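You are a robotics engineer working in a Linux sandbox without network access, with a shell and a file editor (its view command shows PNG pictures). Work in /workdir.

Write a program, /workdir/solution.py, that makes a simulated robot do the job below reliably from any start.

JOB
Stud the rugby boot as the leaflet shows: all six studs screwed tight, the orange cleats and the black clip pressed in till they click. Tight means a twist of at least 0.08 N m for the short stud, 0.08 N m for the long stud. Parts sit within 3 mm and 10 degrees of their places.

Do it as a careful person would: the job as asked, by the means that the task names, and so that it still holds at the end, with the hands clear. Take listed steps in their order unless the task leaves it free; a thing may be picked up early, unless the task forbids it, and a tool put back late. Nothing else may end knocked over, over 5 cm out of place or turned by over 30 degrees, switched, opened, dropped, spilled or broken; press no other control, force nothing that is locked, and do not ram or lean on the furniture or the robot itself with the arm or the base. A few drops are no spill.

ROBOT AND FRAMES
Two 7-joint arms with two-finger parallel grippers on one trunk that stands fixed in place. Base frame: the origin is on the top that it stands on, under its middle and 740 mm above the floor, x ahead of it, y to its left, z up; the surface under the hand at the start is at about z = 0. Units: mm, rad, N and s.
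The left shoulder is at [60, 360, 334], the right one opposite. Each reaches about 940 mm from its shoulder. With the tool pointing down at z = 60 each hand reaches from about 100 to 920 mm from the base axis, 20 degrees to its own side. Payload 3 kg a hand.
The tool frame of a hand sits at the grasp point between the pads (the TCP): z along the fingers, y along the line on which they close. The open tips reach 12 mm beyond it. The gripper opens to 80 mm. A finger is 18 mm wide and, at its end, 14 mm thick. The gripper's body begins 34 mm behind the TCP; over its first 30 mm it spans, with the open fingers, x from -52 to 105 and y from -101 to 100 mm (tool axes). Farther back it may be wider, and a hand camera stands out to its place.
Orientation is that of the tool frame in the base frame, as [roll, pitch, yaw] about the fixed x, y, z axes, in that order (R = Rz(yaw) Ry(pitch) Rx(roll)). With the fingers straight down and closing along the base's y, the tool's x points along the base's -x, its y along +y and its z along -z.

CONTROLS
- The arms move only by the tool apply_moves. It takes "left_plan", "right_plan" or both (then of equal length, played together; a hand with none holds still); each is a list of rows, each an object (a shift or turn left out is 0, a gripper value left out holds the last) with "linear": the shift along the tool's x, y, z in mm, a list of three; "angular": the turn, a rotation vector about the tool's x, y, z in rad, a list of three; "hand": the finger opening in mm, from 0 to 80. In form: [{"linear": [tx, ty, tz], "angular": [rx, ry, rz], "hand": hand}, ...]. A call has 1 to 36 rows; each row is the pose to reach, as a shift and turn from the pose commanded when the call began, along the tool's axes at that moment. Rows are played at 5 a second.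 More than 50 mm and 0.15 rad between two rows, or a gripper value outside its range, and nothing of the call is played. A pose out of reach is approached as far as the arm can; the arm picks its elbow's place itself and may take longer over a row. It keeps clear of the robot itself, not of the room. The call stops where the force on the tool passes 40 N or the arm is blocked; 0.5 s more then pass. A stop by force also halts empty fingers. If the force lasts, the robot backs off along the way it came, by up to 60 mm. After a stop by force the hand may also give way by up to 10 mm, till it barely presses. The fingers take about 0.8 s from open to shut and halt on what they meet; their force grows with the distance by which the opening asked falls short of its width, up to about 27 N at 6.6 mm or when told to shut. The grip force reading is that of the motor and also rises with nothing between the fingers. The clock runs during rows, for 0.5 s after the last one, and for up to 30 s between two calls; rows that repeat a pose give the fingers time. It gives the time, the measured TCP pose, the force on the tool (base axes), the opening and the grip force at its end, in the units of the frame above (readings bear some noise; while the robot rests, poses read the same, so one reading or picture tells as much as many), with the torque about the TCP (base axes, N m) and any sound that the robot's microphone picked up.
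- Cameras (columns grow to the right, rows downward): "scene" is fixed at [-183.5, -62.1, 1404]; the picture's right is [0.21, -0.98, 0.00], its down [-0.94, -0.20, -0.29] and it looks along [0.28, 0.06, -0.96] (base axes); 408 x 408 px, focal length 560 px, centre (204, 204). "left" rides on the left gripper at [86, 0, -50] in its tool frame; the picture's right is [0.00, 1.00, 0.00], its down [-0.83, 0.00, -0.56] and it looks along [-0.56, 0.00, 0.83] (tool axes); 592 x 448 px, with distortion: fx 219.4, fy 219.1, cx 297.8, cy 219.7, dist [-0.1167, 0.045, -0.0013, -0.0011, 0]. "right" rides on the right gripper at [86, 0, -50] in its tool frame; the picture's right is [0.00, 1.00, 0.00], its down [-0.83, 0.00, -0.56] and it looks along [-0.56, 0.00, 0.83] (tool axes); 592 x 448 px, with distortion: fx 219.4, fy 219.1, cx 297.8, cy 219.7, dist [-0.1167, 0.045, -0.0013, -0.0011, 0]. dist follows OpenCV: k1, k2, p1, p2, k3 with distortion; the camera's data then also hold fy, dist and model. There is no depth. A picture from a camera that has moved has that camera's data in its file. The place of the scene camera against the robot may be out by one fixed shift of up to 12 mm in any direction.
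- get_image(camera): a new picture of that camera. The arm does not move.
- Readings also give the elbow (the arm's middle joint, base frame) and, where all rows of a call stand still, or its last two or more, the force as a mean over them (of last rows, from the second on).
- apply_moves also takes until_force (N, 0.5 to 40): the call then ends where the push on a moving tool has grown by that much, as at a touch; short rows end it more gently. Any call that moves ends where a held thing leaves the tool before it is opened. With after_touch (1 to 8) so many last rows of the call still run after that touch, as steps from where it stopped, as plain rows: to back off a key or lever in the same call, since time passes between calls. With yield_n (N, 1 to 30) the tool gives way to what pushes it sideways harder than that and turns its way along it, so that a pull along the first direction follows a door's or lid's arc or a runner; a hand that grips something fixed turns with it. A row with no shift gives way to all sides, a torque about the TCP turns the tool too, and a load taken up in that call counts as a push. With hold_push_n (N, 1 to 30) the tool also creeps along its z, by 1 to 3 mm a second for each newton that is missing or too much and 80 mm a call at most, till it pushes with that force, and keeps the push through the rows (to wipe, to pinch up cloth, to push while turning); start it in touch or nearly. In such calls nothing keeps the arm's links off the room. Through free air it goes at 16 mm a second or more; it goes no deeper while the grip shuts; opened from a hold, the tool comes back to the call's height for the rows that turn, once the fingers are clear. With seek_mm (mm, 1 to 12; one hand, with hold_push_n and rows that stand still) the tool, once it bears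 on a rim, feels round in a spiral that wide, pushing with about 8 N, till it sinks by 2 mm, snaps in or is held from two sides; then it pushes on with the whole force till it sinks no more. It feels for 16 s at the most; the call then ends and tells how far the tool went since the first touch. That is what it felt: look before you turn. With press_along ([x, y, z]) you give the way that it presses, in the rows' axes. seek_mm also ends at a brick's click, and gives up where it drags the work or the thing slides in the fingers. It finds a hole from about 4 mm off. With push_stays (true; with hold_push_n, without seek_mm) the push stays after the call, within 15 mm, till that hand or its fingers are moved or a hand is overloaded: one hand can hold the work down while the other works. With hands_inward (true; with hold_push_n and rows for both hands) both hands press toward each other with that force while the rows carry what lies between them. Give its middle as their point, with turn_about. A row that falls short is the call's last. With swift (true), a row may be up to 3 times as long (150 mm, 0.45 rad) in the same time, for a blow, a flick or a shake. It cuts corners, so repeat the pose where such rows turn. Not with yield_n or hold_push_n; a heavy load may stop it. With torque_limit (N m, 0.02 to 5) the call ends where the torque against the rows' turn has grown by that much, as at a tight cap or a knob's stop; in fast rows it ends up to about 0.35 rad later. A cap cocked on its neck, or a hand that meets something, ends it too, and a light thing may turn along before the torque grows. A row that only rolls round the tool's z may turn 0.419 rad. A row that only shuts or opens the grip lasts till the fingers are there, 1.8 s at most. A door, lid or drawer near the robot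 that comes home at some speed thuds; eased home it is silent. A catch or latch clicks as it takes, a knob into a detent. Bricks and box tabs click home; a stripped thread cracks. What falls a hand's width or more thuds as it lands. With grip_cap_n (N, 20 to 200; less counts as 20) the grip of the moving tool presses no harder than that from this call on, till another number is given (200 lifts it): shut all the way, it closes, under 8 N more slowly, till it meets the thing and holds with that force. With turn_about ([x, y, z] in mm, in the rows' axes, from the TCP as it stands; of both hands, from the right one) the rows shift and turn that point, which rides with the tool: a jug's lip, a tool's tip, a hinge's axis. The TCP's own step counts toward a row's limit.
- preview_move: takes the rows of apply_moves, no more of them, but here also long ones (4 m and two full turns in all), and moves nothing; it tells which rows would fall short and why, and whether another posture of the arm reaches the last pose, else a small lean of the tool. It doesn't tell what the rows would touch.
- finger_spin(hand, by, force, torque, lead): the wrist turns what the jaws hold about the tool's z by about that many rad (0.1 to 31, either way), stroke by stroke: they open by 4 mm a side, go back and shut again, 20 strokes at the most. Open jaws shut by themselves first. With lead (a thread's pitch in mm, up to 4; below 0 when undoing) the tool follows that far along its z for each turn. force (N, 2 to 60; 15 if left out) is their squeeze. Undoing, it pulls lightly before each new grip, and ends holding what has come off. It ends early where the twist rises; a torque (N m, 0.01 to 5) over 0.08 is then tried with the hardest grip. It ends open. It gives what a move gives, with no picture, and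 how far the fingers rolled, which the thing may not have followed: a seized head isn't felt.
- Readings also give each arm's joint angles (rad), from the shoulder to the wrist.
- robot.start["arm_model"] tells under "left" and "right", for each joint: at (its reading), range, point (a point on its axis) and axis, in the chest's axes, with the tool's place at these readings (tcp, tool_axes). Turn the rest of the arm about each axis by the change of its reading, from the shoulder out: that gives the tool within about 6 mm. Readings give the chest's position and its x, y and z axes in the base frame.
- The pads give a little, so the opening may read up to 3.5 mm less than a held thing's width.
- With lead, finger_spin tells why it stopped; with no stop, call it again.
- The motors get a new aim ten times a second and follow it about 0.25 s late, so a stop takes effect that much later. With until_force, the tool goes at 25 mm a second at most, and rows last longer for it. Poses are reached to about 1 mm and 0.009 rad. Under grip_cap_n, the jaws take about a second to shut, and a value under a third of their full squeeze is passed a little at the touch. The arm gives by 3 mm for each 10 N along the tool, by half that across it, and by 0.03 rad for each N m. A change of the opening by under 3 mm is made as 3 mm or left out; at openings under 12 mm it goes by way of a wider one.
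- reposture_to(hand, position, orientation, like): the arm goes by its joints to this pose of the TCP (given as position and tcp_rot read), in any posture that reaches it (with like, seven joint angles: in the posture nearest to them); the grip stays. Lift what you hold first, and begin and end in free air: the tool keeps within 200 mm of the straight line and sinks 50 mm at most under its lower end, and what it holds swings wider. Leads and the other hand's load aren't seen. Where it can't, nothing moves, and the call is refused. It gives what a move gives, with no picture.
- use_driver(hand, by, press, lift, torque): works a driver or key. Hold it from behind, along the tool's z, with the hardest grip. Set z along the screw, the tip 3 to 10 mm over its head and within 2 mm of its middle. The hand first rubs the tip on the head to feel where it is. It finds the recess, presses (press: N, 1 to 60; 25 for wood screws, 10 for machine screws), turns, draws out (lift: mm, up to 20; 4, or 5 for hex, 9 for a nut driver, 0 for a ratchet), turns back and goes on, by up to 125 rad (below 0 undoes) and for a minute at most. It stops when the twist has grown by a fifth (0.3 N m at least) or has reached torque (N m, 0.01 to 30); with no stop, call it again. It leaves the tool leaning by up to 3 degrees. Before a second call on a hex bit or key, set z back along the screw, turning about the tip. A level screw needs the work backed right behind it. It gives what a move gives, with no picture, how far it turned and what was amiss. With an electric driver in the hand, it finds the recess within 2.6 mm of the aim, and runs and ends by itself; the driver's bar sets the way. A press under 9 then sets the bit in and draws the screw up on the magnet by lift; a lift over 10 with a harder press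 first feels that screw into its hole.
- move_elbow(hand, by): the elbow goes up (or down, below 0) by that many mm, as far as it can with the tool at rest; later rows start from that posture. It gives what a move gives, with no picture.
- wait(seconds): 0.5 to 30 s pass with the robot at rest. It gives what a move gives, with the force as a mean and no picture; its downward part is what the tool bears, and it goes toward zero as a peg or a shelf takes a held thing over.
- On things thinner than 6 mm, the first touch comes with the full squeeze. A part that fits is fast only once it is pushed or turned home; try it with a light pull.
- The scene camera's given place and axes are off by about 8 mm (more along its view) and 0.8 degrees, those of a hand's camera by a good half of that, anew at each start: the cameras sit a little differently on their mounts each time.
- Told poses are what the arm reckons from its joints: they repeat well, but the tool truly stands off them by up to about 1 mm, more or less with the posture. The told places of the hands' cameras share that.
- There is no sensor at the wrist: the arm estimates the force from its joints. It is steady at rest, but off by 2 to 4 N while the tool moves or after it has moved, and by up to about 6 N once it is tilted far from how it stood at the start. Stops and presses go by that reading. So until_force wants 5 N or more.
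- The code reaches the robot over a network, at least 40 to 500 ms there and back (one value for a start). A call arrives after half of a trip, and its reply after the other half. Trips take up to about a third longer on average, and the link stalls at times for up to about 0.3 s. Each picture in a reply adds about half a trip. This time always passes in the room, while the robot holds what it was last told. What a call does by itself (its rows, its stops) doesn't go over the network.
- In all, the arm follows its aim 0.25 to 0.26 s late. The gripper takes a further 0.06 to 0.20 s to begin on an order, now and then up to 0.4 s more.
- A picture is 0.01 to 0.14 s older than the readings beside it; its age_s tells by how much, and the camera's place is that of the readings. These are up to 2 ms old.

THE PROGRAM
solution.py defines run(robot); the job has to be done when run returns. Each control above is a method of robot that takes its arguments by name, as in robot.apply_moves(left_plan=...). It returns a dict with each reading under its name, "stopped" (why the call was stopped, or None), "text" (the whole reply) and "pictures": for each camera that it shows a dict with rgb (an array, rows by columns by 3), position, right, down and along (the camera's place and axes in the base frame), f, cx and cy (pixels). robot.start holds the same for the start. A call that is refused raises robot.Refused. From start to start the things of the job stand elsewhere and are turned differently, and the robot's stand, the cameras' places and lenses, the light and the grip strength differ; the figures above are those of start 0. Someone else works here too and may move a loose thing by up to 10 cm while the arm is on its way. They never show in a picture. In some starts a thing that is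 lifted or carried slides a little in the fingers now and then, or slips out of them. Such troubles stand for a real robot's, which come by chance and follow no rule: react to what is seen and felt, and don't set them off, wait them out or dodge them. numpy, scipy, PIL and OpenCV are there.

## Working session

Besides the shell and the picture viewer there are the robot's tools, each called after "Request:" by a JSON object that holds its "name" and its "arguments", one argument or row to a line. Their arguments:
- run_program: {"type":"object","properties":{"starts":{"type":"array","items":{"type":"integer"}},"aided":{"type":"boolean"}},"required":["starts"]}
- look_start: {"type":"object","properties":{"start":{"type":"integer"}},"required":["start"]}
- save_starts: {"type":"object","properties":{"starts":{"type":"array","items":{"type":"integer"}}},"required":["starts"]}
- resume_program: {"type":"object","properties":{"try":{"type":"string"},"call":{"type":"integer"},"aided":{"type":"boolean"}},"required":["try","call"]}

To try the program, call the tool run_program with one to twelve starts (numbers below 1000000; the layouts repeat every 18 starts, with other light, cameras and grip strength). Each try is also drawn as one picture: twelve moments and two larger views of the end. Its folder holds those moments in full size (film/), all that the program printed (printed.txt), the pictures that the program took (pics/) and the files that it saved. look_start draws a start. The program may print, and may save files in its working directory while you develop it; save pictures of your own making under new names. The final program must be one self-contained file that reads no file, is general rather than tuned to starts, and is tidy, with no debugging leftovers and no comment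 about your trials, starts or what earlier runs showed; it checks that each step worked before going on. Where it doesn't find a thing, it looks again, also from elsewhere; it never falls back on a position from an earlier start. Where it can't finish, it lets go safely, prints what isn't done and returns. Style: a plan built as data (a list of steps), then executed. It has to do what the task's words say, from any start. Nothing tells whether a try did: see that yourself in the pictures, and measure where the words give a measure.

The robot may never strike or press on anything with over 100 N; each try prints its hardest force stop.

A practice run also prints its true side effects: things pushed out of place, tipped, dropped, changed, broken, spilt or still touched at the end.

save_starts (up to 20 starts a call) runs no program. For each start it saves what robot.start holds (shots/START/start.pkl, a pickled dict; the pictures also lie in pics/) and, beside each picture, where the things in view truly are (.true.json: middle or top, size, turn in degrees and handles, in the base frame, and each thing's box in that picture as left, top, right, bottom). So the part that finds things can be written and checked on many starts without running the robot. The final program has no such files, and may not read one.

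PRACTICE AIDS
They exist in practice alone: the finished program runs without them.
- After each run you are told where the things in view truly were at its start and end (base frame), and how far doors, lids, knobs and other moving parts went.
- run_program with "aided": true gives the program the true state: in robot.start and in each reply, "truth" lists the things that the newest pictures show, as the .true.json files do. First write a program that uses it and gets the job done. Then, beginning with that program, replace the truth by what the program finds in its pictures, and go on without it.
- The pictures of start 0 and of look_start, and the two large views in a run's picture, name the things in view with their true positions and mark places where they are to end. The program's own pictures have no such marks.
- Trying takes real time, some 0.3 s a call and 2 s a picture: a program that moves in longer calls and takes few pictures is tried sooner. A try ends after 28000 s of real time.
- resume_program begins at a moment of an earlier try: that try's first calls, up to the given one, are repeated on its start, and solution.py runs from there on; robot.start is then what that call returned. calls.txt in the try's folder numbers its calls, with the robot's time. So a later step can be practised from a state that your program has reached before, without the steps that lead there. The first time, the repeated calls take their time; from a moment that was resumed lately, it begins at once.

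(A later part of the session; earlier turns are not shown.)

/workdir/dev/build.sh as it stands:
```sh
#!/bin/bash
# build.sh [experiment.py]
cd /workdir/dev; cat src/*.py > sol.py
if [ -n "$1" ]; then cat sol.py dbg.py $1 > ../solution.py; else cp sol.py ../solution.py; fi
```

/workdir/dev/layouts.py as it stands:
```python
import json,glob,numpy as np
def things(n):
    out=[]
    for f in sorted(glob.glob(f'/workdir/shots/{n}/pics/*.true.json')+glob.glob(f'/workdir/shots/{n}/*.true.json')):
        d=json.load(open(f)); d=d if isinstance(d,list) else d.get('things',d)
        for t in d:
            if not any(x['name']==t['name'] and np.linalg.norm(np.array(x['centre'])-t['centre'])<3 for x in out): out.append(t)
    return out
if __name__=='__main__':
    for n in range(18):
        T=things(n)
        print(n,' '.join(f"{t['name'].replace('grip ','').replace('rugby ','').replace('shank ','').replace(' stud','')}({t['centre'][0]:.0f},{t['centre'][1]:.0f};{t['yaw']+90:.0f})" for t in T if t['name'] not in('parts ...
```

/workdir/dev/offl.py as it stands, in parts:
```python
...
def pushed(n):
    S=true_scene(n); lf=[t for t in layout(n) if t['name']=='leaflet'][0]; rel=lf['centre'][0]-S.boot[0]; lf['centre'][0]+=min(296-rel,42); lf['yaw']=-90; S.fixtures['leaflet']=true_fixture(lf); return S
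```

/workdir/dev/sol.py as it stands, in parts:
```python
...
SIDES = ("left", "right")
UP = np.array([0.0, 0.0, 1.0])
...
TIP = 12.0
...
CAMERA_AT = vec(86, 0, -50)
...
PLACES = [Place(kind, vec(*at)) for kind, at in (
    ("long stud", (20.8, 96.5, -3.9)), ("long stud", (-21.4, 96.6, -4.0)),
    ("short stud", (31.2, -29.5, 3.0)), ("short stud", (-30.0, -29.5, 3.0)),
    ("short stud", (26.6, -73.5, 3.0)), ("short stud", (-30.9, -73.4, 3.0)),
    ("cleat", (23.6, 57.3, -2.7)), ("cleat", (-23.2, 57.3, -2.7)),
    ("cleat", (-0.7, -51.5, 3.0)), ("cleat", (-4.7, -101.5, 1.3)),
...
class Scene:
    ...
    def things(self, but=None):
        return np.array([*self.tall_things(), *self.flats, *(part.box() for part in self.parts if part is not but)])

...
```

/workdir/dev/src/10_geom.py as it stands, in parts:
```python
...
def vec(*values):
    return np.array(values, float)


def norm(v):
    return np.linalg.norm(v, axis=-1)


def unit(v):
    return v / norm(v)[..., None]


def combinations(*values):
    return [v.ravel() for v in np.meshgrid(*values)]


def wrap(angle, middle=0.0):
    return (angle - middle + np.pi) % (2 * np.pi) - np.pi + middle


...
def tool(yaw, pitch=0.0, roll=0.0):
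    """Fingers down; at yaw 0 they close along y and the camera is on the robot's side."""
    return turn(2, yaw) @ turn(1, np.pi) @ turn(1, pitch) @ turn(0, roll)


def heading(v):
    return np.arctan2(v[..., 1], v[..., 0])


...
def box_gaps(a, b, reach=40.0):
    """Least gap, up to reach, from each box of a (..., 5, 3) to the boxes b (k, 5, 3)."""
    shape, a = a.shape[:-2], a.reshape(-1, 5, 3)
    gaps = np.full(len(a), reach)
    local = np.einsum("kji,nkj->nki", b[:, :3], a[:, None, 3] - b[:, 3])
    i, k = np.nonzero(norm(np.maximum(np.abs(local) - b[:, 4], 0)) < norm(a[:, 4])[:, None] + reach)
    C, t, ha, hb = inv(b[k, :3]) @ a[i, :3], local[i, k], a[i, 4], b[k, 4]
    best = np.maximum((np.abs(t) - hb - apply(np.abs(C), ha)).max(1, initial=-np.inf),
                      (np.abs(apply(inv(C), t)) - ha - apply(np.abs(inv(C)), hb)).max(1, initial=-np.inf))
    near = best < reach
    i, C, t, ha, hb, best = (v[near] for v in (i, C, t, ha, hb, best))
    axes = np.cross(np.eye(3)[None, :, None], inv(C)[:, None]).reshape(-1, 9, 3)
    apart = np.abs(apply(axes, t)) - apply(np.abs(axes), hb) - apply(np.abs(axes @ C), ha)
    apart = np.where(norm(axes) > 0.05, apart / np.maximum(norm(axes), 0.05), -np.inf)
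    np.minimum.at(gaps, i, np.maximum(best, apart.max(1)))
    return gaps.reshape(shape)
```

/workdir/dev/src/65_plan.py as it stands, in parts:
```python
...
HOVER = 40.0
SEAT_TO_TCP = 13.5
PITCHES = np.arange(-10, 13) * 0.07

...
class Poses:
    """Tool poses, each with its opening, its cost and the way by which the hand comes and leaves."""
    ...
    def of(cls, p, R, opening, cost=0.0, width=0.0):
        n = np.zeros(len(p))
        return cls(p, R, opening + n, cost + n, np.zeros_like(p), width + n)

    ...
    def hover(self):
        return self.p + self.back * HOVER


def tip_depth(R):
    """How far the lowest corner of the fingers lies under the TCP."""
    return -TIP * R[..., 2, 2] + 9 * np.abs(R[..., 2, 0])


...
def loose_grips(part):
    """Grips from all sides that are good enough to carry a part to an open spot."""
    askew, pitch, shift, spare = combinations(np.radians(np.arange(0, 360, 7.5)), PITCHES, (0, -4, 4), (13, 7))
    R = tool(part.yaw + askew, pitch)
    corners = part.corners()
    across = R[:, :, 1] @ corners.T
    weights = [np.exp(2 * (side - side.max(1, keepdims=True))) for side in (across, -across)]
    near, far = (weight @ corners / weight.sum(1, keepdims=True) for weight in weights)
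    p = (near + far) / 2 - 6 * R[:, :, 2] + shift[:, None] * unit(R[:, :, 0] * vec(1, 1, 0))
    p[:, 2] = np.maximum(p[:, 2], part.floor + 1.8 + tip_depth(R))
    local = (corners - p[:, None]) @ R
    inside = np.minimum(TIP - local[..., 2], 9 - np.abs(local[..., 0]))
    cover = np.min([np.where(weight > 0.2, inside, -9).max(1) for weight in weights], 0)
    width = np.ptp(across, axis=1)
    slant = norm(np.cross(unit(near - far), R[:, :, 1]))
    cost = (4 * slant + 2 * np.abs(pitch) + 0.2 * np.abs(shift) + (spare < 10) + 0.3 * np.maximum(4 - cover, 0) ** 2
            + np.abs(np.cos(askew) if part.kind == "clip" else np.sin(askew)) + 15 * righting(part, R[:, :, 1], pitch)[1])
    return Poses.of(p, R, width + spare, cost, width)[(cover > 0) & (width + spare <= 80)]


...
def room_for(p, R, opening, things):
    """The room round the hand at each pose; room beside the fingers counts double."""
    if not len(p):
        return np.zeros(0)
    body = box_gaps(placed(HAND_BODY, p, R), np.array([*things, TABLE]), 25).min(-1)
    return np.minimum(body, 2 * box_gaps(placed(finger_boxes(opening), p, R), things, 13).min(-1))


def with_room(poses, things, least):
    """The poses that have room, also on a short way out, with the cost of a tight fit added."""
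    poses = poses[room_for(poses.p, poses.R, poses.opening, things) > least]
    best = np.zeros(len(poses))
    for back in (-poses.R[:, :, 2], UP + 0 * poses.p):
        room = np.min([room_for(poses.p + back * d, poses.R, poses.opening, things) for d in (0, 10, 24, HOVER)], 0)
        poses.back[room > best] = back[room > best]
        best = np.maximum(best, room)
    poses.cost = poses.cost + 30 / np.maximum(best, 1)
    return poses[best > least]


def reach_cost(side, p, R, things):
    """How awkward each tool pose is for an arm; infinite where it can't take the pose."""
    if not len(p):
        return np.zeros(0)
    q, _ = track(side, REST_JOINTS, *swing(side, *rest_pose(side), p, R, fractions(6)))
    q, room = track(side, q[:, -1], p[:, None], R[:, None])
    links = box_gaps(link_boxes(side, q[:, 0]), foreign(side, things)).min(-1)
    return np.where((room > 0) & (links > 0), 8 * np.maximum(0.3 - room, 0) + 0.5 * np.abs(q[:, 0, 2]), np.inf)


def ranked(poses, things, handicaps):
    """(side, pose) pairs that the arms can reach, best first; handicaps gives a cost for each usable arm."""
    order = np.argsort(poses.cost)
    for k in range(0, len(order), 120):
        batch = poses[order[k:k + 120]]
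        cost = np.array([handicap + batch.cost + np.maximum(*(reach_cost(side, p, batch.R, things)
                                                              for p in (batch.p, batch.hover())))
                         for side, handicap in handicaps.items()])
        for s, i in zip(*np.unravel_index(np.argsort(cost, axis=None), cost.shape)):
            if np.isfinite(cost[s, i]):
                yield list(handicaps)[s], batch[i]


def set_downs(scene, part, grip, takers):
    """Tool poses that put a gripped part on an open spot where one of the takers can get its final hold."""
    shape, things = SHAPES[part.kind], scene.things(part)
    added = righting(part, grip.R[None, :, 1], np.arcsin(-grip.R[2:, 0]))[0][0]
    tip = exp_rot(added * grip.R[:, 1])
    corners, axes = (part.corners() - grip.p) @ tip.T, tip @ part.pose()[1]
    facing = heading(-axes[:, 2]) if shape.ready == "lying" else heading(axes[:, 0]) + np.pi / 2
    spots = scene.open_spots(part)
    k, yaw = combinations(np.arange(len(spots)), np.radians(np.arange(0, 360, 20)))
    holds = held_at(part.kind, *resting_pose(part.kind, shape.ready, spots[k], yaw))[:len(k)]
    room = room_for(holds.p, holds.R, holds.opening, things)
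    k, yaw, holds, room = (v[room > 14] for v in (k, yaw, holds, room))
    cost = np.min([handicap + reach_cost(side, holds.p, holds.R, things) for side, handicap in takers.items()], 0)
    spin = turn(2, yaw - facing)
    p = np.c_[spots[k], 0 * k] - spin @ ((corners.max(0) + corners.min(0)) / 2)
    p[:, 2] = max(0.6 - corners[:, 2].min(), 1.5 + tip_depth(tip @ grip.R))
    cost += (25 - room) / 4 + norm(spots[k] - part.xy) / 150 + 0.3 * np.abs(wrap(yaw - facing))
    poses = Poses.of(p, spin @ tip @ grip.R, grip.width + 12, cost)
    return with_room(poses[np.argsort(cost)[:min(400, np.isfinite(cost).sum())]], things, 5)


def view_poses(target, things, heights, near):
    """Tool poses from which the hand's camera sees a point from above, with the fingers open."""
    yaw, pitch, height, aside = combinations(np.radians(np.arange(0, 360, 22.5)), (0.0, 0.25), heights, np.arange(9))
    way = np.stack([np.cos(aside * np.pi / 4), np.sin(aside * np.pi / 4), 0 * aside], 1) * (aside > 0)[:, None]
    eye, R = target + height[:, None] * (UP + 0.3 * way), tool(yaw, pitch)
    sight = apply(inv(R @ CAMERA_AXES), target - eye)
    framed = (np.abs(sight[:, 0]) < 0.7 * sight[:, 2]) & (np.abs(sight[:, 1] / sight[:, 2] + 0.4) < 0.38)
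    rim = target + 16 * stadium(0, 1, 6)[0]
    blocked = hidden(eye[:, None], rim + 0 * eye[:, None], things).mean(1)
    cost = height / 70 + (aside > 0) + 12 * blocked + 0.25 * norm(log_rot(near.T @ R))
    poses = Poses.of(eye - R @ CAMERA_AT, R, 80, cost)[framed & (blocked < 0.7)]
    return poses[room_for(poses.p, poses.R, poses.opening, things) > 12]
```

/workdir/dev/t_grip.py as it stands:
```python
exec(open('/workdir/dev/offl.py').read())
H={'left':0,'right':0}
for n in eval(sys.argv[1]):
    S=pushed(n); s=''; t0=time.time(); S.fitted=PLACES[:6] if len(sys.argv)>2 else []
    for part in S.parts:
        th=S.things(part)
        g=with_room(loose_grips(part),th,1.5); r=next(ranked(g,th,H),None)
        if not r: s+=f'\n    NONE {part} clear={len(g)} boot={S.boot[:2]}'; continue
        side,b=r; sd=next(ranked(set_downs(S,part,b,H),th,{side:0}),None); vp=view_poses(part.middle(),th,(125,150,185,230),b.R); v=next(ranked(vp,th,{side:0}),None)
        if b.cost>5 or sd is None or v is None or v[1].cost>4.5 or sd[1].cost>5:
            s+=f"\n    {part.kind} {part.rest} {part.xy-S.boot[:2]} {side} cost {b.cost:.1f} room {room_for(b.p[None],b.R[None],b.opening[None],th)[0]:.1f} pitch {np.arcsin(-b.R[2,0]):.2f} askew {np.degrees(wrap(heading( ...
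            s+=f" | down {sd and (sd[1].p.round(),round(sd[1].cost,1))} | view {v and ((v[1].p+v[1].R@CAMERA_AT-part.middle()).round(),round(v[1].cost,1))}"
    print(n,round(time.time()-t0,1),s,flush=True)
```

```bash
cd /workdir/dev; sed -i 's/np.arcsin(-grip.R\[2:, 0\])/np.arcsin(grip.R[2:, 0])/' src/65_plan.py; sed -i 's/arcsin(-b.R/arcsin(b.R/' t_grip.py; ./build.sh; cat > t_block2.py <<'E'
exec(open('/workdir/dev/offl.py').read())
def wide(part):
    askew,pitch,roll,shift,side=combinations(np.radians(np.arange(0,360,7.5)),np.arange(-0.7,0.9,0.05),(0,-0.15,0.15),(0,-4,4),(0,-10,10,-20,20))
    ok=((roll==0)|(side==0)); askew,pitch,roll,shift,side=(v[ok] for v in (askew,pitch,roll,shift,side))
    R=tool(part.yaw+askew,pitch,roll); spare=8+2*np.abs(side)
    corners=part.corners(); across=R[:,:,1]@corners.T; width=np.ptp(across,axis=1)
    weights=[np.exp(2*(s-s.max(1,keepdims=True))) for s in (across,-across)]
    middle=sum(end@corners/end.sum(1,keepdims=True) for end in weights)/2
    p=middle-6*R[:,:,2]+shift[:,None]*unit(R[:,:,0]*vec(1,1,0))+side[:,None]*R[:,:,1]*vec(1,1,0)
    p[:,2]=np.maximum(p[:,2],part.floor+1.8+tip_depth(R)+(width/2+spare/2+14)*np.abs(R[:,2,1]))
    cover=[]
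    for k in range(0,len(p),5000):
        sl=slice(k,k+5000); local = (corners - p[sl, None]) @ R[sl]
        inside = np.minimum(TIP - local[..., 2], 9 - np.abs(local[..., 0]))
        cover.append(np.min([np.where(weight[sl] > 0.2, inside, -9).max(1) for weight in weights], 0))
    cover=np.concatenate(cover)
    ok=(width+spare<=80)&(cover>-2.5)
    return Poses.of(p,R,width+spare)[ok],np.c_[np.degrees(wrap(part.yaw+askew)),np.degrees(askew),pitch,roll,shift,side,cover][ok]
for n,xy in ((2,(330,101)),(5,(356,304)),(15,(272,151)),(7,(314,226)),(14,(299,-21)),(6,(416,-73)),(0,(185,-90)),(15,(158,5))):
    S=pushed(n); part=min(S.parts,key=lambda p:norm(p.xy-xy))
    th=S.things(part); g0,info=wide(part)
    room=np.concatenate([room_for(g0.p[k:k+5000],g0.R[k:k+5000],g0.opening[k:k+5000],th) for k in range(0,len(g0),5000)])
    k=np.argsort(-room)[:1500]; rc=np.array([reach_cost(s,g0.p[k],g0.R[k],th) for s in SIDES]); ok=np.isfinite(rc).any(0); I=info[k]
    print(n,part.kind,part.xy-S.boot[:2],np.degrees(part.yaw).round(), 'best',room.max(),info[k[0]])
    for name,sel in (('all',ok),('cover',ok&(I[:,6]>1)),('noside',ok&(I[:,5]==0)&(I[:,6]>1)),('noroll',ok&(I[:,3]==0)&(I[:,6]>1)),('plain',ok&(I[:,3]==0)&(I[:,5]==0)&(I[:,6]>1)),('plain-',ok&(I[:,3]==0)&(I[:,5]==0))):
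        if sel.any(): j=sel.argmax(); print(f"    {name:7s} gap {room[k[j]]:.1f} {info[k[j]]} {rc[:,j]} p {g0.p[k[j]]}")
E
time python3 t_block2.py
```

```text
2 short stud [-26. 151.] 225.0 best 9 [ 75.   210.     0.4    0.    -4.    20.     1.18]
    all     gap 9.0 [ 75.   210.     0.4    0.    -4.    20.     1.18] [0.31 0.26] p [312.02 112.71  16.36]
    cover   gap 9.0 [ 75.   210.     0.4    0.    -4.    20.     1.18] [0.31 0.26] p [312.02 112.71  16.36]
    noside  gap 4.0 [-60.    75.    -0.5    0.     4.     0.     2.25] [0.28  inf] p [326.74 106.72  16.65]
    noroll  gap 9.0 [ 75.   210.     0.4    0.    -4.    20.     1.18] [0.31 0.26] p [312.02 112.71  16.36]
    plain   gap 4.0 [-60.    75.    -0.5    0.     4.     0.     2.25] [0.28  inf] p [326.74 106.72  16.65]
    plain-  gap 4.0 [-60.    75.    -0.5    0.     4.     0.     2.25] [0.28  inf] p [326.74 106.72  16.65]
5 short stud [  0. 154.] -17.0 best 3 [-84.5  292.5   -0.4    0.15   4.     0.     0.66]
    all     gap 3.0 [-84.5  292.5   -0.4    0.15   4.     0.     0.66] [0.39  inf] p [356.26 310.05  20.26]
    cover   gap 3.0 [-62.   315.    -0.4    0.15   4.     0.     1.12] [0.65  inf] p [353.07 311.46  20.13]
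    noside  gap 3.0 [-62.   315.    -0.4    0.15   4.     0.     1.12] [0.65  inf] p [353.07 311.46  20.13]
    noroll  gap 3.0 [-107.    270.     -0.35    0.      4.    -20.      4.62] [0.76  inf] p [338.66 315.63  16.16]
    plain   gap 2.0 [-92.   285.    -0.4    0.     4.     0.     3.17] [0.47  inf] p [356.18 310.04  16.36]
    plain-  gap 2.0 [-92.   285.    -0.4    0.     4.     0.     3.17] [0.47  inf] p [356.18 310.04  16.36]
15 short stud [ 16. 151.] 131.0 best 3 [108.5  337.5    0.3    0.    -4.   -20.     2.39]
    all     gap 3.0 [108.5  337.5    0.3    0.    -4.   -20.     2.39] [ inf 0.26] p [288.78 163.27  15.92]
    cover   gap 3.0 [108.5  337.5    0.3    0.    -4.   -20.     2.39] [ inf 0.26] p [288.78 163.27  15.92]
    noside  gap 3.0 [131.     0.     0.6   -0.15   0.     0.     2.35] [ inf 0.29] p [269.41 155.49  20.05]
    noroll  gap 3.0 [108.5  337.5    0.3    0.    -4.   -20.     2.39] [ inf 0.26] p [288.78 163.27  15.92]
    plain   gap 2.0 [-139.     90.     -0.55    0.      4.      0.      3.22] [0.14 0.26] p [277.37 155.7   16.73]
    plain-  gap 2.0 [-139.     90.     -0.55    0.      4.      0.      3.22] [0.14 0.26] p [277.37 155.7   16.73]
7 cleat [-42.  76.] -31.0 best 2 [ -1.    30.    -0.65   0.     4.   -10.    -0.75]
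    all     gap 2.0 [ 6.5  37.5  -0.65  0.    4.   20.    0.31] [ inf 2.61] p [301.98 245.15  28.8 ]
    cover   gap 1.0 [-166.    225.      0.85   -0.15    0.      0.      2.01] [inf 0.3] p [307.47 225.99  31.44]
    noside  gap 1.0 [-166.    225.      0.85   -0.15    0.      0.      2.01] [inf 0.3] p [307.47 225.99  31.44]
    noroll  gap 0.0 [179.   210.     0.85   0.     0.     0.     1.86] [2.07  inf] p [306.99 226.06  28.48]
    plain   gap 0.0 [179.   210.     0.85   0.     0.     0.     1.86] [2.07  inf] p [306.99 226.06  28.48]
    plain-  gap 0.0 [179.   210.     0.85   0.     0.     0.     1.86] [2.07  inf] p [306.99 226.06  28.48]
14 cleat [-57.  29.] -40.0 best 7 [ 5.   45.   -0.5   0.15  4.    0.   -1.46]
    all     gap 6.0 [-2.5  37.5  -0.5   0.    4.    0.    0.89] [ inf 1.12] p [290.01 -20.22  16.65]
    cover   gap 2.0 [-2.5  37.5  -0.4   0.    4.   20.    1.51] [2.55  inf] p [291.42  -0.26  16.36]
    noside  gap 1.0 [-2.5  37.5  -0.35  0.    4.    0.    1.88] [2.56  inf] p [290.82 -20.26  16.16]
    noroll  gap 2.0 [-2.5  37.5  -0.4   0.    4.   20.    1.51] [2.55  inf] p [291.42  -0.26  16.36]
    plain   gap 1.0 [-2.5  37.5  -0.35  0.    4.    0.    1.88] [2.56  inf] p [290.82 -20.26  16.16]
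    plain-  gap 6.0 [-2.5  37.5  -0.5   0.    4.    0.    0.89] [ inf 1.12] p [290.01 -20.22  16.65]
6 clip [  60. -123.] 177.0 best 6 [-168.     15.     -0.55    0.15    4.      0.     -1.15]
    all     gap 6.0 [-168.     15.     -0.55    0.15    4.      0.     -1.15] [0.2  0.13] p [422.96 -72.39  22.31]
    cover   gap 2.0 [-175.5     7.5    -0.45    0.      4.      0.      2.78] [0.2  0.14] p [422.42 -72.46  16.52]
    noside  gap 2.0 [-175.5     7.5    -0.45    0.      4.      0.      2.78] [0.2  0.14] p [422.42 -72.46  16.52]
    noroll  gap 2.0 [-175.5     7.5    -0.45    0.      4.      0.      2.78] [0.2  0.14] p [422.42 -72.46  16.52]
    plain   gap 2.0 [-175.5     7.5    -0.45    0.      4.      0.      2.78] [0.2  0.14] p [422.42 -72.46  16.52]
    plain-  gap 4.0 [154.5  337.5   -0.5    0.     4.     0.    -0.96] [0.21 0.13] p [422.05 -76.    16.65]
0 short stud [-71. -40.] -47.0 best 9 [-9.5  37.5  -0.5  -0.15  4.    0.    0.07]
    all     gap 9.0 [ 5.5  52.5  -0.5   0.15  4.    0.    0.98] [ inf 2.56] p [176.46 -89.72  20.24]
    cover   gap 8.0 [-9.5  37.5  -0.5   0.    4.    0.    1.87] [ inf 2.61] p [176.33 -88.98  16.65]
    noside  gap 8.0 [-9.5  37.5  -0.5   0.    4.    0.    1.87] [ inf 2.61] p [176.33 -88.98  16.65]
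    noroll  gap 8.0 [-9.5  37.5  -0.5   0.    4.    0.    1.87] [ inf 2.61] p [176.33 -88.98  16.65]
    plain   gap 8.0 [-9.5  37.5  -0.5   0.    4.    0.    1.87] [ inf 2.61] p [176.33 -88.98  16.65]
    plain-  gap 8.0 [-9.5  37.5  -0.5   0.    4.    0.    1.87] [ inf 2.61] p [176.33 -88.98  16.65]
15 long stud [-98.   5.] 245.0 best 13 [-17.5   97.5   -0.3    0.    -4.    20.     5.36]
    all     gap 10.0 [-17.5  97.5  -0.3   0.    0.   20.    6.2] [2.34  inf] p [162.15  24.66  15.92]
    cover   gap 10.0 [-17.5  97.5  -0.3   0.    0.   20.    6.2] [2.34  inf] p [162.15  24.66  15.92]
    noside  gap 6.0 [-25.    90.    -0.2    0.     4.     0.     5.96] [2.77  inf] p [153.29   7.18  15.35]
    noroll  gap 10.0 [-17.5  97.5  -0.3   0.    0.   20.    6.2] [2.34  inf] p [162.15  24.66  15.92]
    plain   gap 6.0 [-25.    90.    -0.2    0.     4.     0.     5.96] [2.77  inf] p [153.29   7.18  15.35]
    plain-  gap 6.0 [-25.    90.    -0.2    0.     4.     0.     5.96] [2.77  inf] p [153.29   7.18  15.35]
real	0m41.098s
user	0m39.930s
sys	0m2.809s
```

```bash
cd /workdir/dev; python3 - <<'E'
p='src/10_geom.py'; s=open(p).read(); s=s.replace("np.full(len(a), reach)","np.full(len(a), float(reach))"); open(p,'w').write(s)
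p='src/65_plan.py'; s=open(p).read()
s=s.replace("[(cover > 0) & (width + spare <= 80)]","[(cover > -1) & (width + spare <= 80)]")
s=s.replace("    poses.cost = poses.cost + 30 / np.maximum(best, 1)\n","    poses.cost = poses.cost + 40 / (best + 1)\n")
open(p,'w').write(s)
E
sed -i 's/th,1.5)/th,0.3)/' t_grip.py; sed -i 's/b.cost>5 or/b.cost>7.5 or/; s/sd\[1\].cost>5/sd[1].cost>7/' t_grip.py; ./build.sh; (python3 t_grip.py "range(9)" > /tmp/a.txt 2>&1 &); python3 t_grip.py "range(9,18)" > /tmp/b.txt 2>&1; sleep 8; cat /tmp/a.txt /tmp/b.txt | sed 's/np.float64//g; s/array//g'
```

```text
0 24.4 
    short stud lying [-71. -40.] right cost 9.7 room 7.7 pitch -0.49 askew 38 spare 13 | down (([ 304., -407.,   19.]), (5.4)) | view (([  0.,   0., 230.]), (3.5))
1 27.3 
    cleat lying [  77. -101.] right cost 8.2 room 8.0 pitch -0.49 askew -90 spare 13 | down (([ 374., -456.,   18.]), (5.3)) | view (([  0.,   0., 125.]), (2.3))
2 32.8 
    short stud lying [-26. 151.] left cost 23.4 room 1.1 pitch 0.63 askew -172 spare 13 | down (([306., 276.,  18.]), (4.0)) | view (([  0.,   0., 125.]), (1.9))
    cleat lying [-72.  -5.] right cost 9.6 room 5.6 pitch -0.49 askew -128 spare 13 | down (([176.,  28.,  18.]), (3.9)) | view (([  0.,   0., 125.]), (2.5))
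    clip upright [108. 105.] left cost 7.8 room 9.1 pitch -0.28 askew -38 spare 13 | down (([176.,  26.,  16.]), (3.6)) | view (([  0.,   0., 125.]), (2.2))
3 34.8 
    clip upright [116. -49.] right cost 9.9 room 5.5 pitch -0.14 askew -142 spare 13 | down (([151.,  25.,  16.]), (3.9)) | view (([  0.,   0., 150.]), (2.4))
4 32.9 
5 32.6 
    short stud lying [  0. 154.] left cost 27.2 room 0.6 pitch -0.35 askew -75 spare 13 | down (([369., 477.,  18.]), (4.1)) | view (([  0.,   0., 125.]), (2.2))
6 34.1 
    clip leaning [  60. -123.] right cost 12.8 room 2.7 pitch -0.49 askew 0 spare 13 | down (([173.,  51.,  17.]), (3.6)) | view (([  0.,  -0., 125.]), (4.3))
7 36.1 
    NONE Part(kind='cleat', rest='lying', xy=([314., 226.]), yaw=(-0.5410520681182421), floor=12, seen_by=None) clear=2 boot=[356. 150.]
    cleat lying [ 82. -46.] left cost 9.5 room 7.0 pitch -0.28 askew 105 spare 13 | down (([180.,  22.,  16.]), (3.6)) | view (([  0.,   0., 125.]), (2.4))
8 26.9 
9 25.3 
    cleat lying [ 84. -50.] right cost 7.9 room 5.9 pitch -0.35 askew -120 spare 13 | down (([150., 127.,  17.]), (4.6)) | view (([  0.,   0., 125.]), (2.3))
    clip upright [-127.  -14.] right cost 10.7 room 4.8 pitch 0.14 askew 142 spare 13 | down (([150., 124.,  16.]), (3.1)) | view (([  0.,   0., 150.]), (2.6))
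10 37.0 
11 34.5 
12 37.8 
    cleat lying [-72. -24.] left cost 11.9 room 4.1 pitch -0.42 askew 60 spare 13 | down (([176.,  95.,  17.]), (3.8)) | view (([  0.,   0., 125.]), (2.5))
13 30.7 
    long stud lying [80. -9.] left cost 8.8 room 5.6 pitch -0.42 askew -68 spare 13 | down (([176.,  28.,  18.]), (4.4)) | view (([  0.,   0., 125.]), (2.4))
14 36.9 
    cleat lying [-57.  29.] right cost 23.6 room 1.2 pitch -0.42 askew 45 spare 7 | down (([199.,  19.,  17.]), (3.5)) | view (([  0.,   0., 150.]), (6.7))
15 25.1 
    long stud lying [-98.   5.] left cost 8.4 room 4.9 pitch -0.28 askew 90 spare 13 | down (([ 250., -351.,   17.]), (6.8)) | view (([  0.,   0., 185.]), (3.0))
    short stud lying [-75. 247.] right cost 6.5 room 7.3 pitch -0.28 askew -38 spare 13 | down (([ 378., -252.,   17.]), (7.5)) | view (([  0.,   0., 125.]), (2.2))
    short stud lying [ 16. 151.] right cost 19.5 room 2.0 pitch -0.56 askew 90 spare 7 | down (([294., 326.,  19.]), (5.8)) | view (([  0.,   0., 125.]), (2.1))
    cleat lying [  67. -157.] left cost 3.9 room 15.1 pitch -0.21 askew 30 spare 13 | down None | view (([  0.,   0., 125.]), (2.1))
16 34.8 
17 32.9 
    short stud leaning [ 71. 194.] left cost 12.9 room 7.5 pitch -0.07 askew 150 spare 13 | down (([200., 175.,  18.]), (4.9)) | view (([  0.,   0., 125.]), (2.3))
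```

```bash
cd /workdir/dev; python3 - <<'E'
p='src/65_plan.py'; s=open(p).read()
old=s[s.index("def with_room("):s.index("def reach_cost(")]
s=s.replace(old,'''def with_room(poses, things, least):
    """The poses that have room, also on a short way out, with the cost of a tight fit added."""
    room = room_for(poses.p, poses.R, poses.opening, things)
    poses, room = poses[room > least], room[room > least]
    best = np.zeros(len(poses))
    for slope in (0.0, -0.35, 0.35, -0.7, 0.7, -1.1, 1.1):
        k = np.flatnonzero(best < 0.9 * room)
        p, R, opening = poses.p[k], poses.R[k], poses.opening[k]
        back = UP * np.cos(slope) + unit(R[:, :, 0] * vec(1, 1, 0)) * np.sin(slope)
        way = np.min([room[k], *(room_for(p + back * d, R, opening, things) for d in (8, 20, HOVER))], 0)
        poses.back[k[way > best[k]]] = back[way > best[k]]
        best[k] = np.maximum(best[k], way)
    poses.cost = poses.cost + 40 / (best + 1)
    return poses[best > least]


''')
old=s[s.index("def ranked("):s.index("def set_downs(")]
s=s.replace(old,'''def ranked(poses, things, handicaps, least):
    """(side, pose) pairs with room and in reach, best first; handicaps gives a cost for each usable arm."""
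    poses, pool = poses[np.argsort(poses.cost)], []
    for k in range(0, len(poses), 400):
        batch = with_room(poses[k:k + 400], things, least)
        for side, handicap in handicaps.items():
            cost = handicap + batch.cost + np.maximum(*(reach_cost(side, p, batch.R, things)
                                                        for p in (batch.p, batch.hover())))
            pool += [(cost[i], side, batch[i]) for i in np.flatnonzero(np.isfinite(cost))]
        pool.sort(key=lambda option: option[0])
        while pool and (k + 400 >= len(poses) or pool[0][0] < poses.cost[k + 400] + 4):
            yield pool.pop(0)[1:]


''')
s=s.replace("    return with_room(poses[np.argsort(cost)[:min(400, np.isfinite(cost).sum())]], things, 5)","    return poses[np.isfinite(cost)]")
s=s.replace("""    poses = Poses.of(eye - R @ CAMERA_AT, R, 80, cost)[framed & (blocked < 0.7)]
    return poses[room_for(poses.p, poses.R, poses.opening, things) > 12]
""","""    return Poses.of(eye - R @ CAMERA_AT, R, 80, cost)[framed & (blocked < 0.7)]
""")
s=s.replace("""    askew, pitch, shift, spare = combinations(np.radians(np.arange(0, 360, 7.5)), PITCHES, (0, -4, 4), (13, 7))
""","""    askew, pitch, shift, style = combinations(np.radians(np.arange(0, 360, 7.5)), PITCHES, (0, -4, 4), range(4))
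    spare, aside, awkward = vec((13, 0, 0), (7, 0, 1), (44, 18, 3), (44, -18, 3))[style].T
""")
s=s.replace("* unit(R[:, :, 0] * vec(1, 1, 0))\n    p[:, 2] = np.max","* unit(R[:, :, 0] * vec(1, 1, 0))\n    p += aside[:, None] * R[:, :, 1]\n    p[:, 2] = np.max")
s=s.replace("+ (spare < 10) + 0.3","+ awkward + 0.3")
s=s.replace("PITCHES = np.arange(-10, 13) * 0.07","PITCHES = np.r_[-0.66:-0.3:0.04, -0.28:0.9:0.07]")
open(p,'w').write(s)
E
cat > t_grip.py <<'E'
exec(open('/workdir/dev/offl.py').read())
H={'left':0,'right':0}
for n in eval(sys.argv[1]):
    S=pushed(n); s=''; t0=time.time(); S.fitted=PLACES[:6] if len(sys.argv)>2 else []
    for part in S.parts:
        th=S.things(part)
        r=next(ranked(loose_grips(part),th,H,0.1),None)
        if not r: s+=f'\n    NONE {part} boot={S.boot[:2]}'; continue
        side,b=r; sd=next(ranked(set_downs(S,part,b,H),th,{side:0},4),None); vp=view_poses(part.middle(),th,(125,150,185,230),b.R); v=next(ranked(vp,th,{side:0},10),None)
        if b.cost>8.5 or sd is None or v is None or v[1].cost>7 or sd[1].cost>7:
            s+=f"\n    {part.kind} {part.rest} {part.xy-S.boot[:2]} {side} cost {b.cost:.1f} room {room_for(b.p[None],b.R[None],b.opening[None],th)[0]:.1f} pitch {np.arcsin(b.R[2,0]):.2f} askew {np.degrees(wrap(heading(-b.R[:,0])-part.yaw)):.0f} spare {b.opening-b.width:.0f} back {b.back}"
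            s+=f" | down {sd and (sd[1].p.round(),round(sd[1].cost,1))} | view {v and ((v[1].p+v[1].R@CAMERA_AT-part.middle()).round(),round(v[1].cost,1))}"
    print(n,round(time.time()-t0,1),s,flush=True)
E
./build.sh; (python3 t_grip.py "range(9)" > /tmp/a.txt 2>&1 &); python3 t_grip.py "range(9,18)" > /tmp/b.txt 2>&1; sleep 8; cat /tmp/a.txt /tmp/b.txt | sed 's/np.float64//g; s/array//g'
```

```text
0 15.2 
    short stud lying [-71. -40.] right cost 9.7 room 6.4 pitch -0.46 askew 38 spare 13 back [-0.34  0.06  0.94] | down (([ 304., -407.,   18.]), (5.4)) | view (([  0.,   0., 230.]), (5.0))
1 13.5 
2 21.4 
    short stud lying [-26. 151.] right cost 9.9 room 7.5 pitch 0.42 askew -150 spare 44 back [0. 0. 1.] | down (([234., 141.,  18.]), (2.8)) | view (([  0.,   0., 150.]), (3.7))
    cleat lying [-72.  -5.] right cost 9.4 room 6.1 pitch -0.50 askew -128 spare 13 back [-0.34 -0.01  0.94] | down (([176.,  28.,  18.]), (3.8)) | view (([  0.,   0., 185.]), (4.7))
3 17.4 
    clip upright [116. -49.] right cost 9.9 room 5.5 pitch -0.14 askew -142 spare 13 back [0. 0. 1.] | down (([151.,  25.,  16.]), (3.9)) | view (([  0.,   0., 150.]), (4.5))
4 16.8 
5 21.9 
    short stud lying [  0. 154.] left cost 13.1 room 4.3 pitch -0.38 askew -90 spare 44 back [0. 0. 1.] | down (([160.,  37.,  18.]), (4.1)) | view (([  0.,   0., 150.]), (4.3))
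6 17.3 
    clip leaning [  60. -123.] right cost 13.0 room 2.6 pitch -0.46 askew 0 spare 13 back [0. 0. 1.] | down (([173.,  51.,  17.]), (3.6)) | view (([  0.,   0., 150.]), (6.1))
7 21.8 
    cleat lying [-42.  76.] right cost 30.2 room 1.0 pitch -0.66 askew 38 spare 13 back [-0.34 -0.04  0.94] | down (([172., 106.,  21.]), (3.8)) | view (([  0.,   0., 150.]), (4.1))
    cleat lying [ 82. -46.] left cost 9.5 room 7.0 pitch -0.28 askew 105 spare 13 back [ 0.34 -0.01  0.94] | down (([180.,  22.,  16.]), (3.6)) | view (([  0.,   0., 125.]), (4.1))
8 12.9 
9 14.4 
    clip upright [-127.  -14.] right cost 10.7 room 4.8 pitch 0.14 askew 142 spare 13 back [-0.28 -0.2   0.94] | down (([150., 124.,  16.]), (3.3)) | view (([  0.,   0., 150.]), (4.2))
10 18.2 
11 17.0 
12 21.1 
    cleat lying [-72. -24.] left cost 10.2 room 5.1 pitch -0.50 askew 52 spare 13 back [-0.34  0.01  0.94] | down (([176.,  74.,  18.]), (3.9)) | view (([  0.,   0., 150.]), (4.4))
13 17.3 
    long stud lying [80. -9.] left cost 8.6 room 7.2 pitch -0.34 askew -52 spare 13 back [0.34 0.04 0.94] | down (([157., -97.,  17.]), (4.0)) | view (([  0.,   0., 125.]), (4.2))
14 20.1 
    cleat lying [-57.  29.] right cost 12.1 room 6.1 pitch -0.50 askew 38 spare 13 back [-0.34  0.01  0.94] | down (([171.,  82.,  18.]), (3.9)) | view (([  0.,   0., 150.]), (8.4))
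15 14.2 
    short stud lying [-75. 247.] right cost 6.5 room 7.3 pitch -0.28 askew -38 spare 13 back [0. 0. 1.] | down (([ 378., -252.,   17.]), (7.5)) | view (([  0.,   0., 125.]), (4.0))
    short stud lying [ 16. 151.] right cost 15.4 room 3.4 pitch 0.49 askew -15 spare 44 back [0. 0. 1.] | down (([ 376., -231.,   18.]), (6.7)) | view (([  0.,   0., 150.]), (3.7))
    cleat lying [  67. -157.] left cost 3.9 room 15.1 pitch -0.21 askew 30 spare 13 back [0. 0. 1.] | down (([ 377., -198.,   16.]), (10.6)) | view (([  0.,   0., 125.]), (3.7))
16 17.6 
17 16.9 
    short stud leaning [ 71. 194.] left cost 12.9 room 7.5 pitch -0.07 askew 150 spare 13 back [0. 0. 1.] | down (([200., 175.,  18.]), (4.9)) | view (([  0.,   0., 125.]), (3.8))
```

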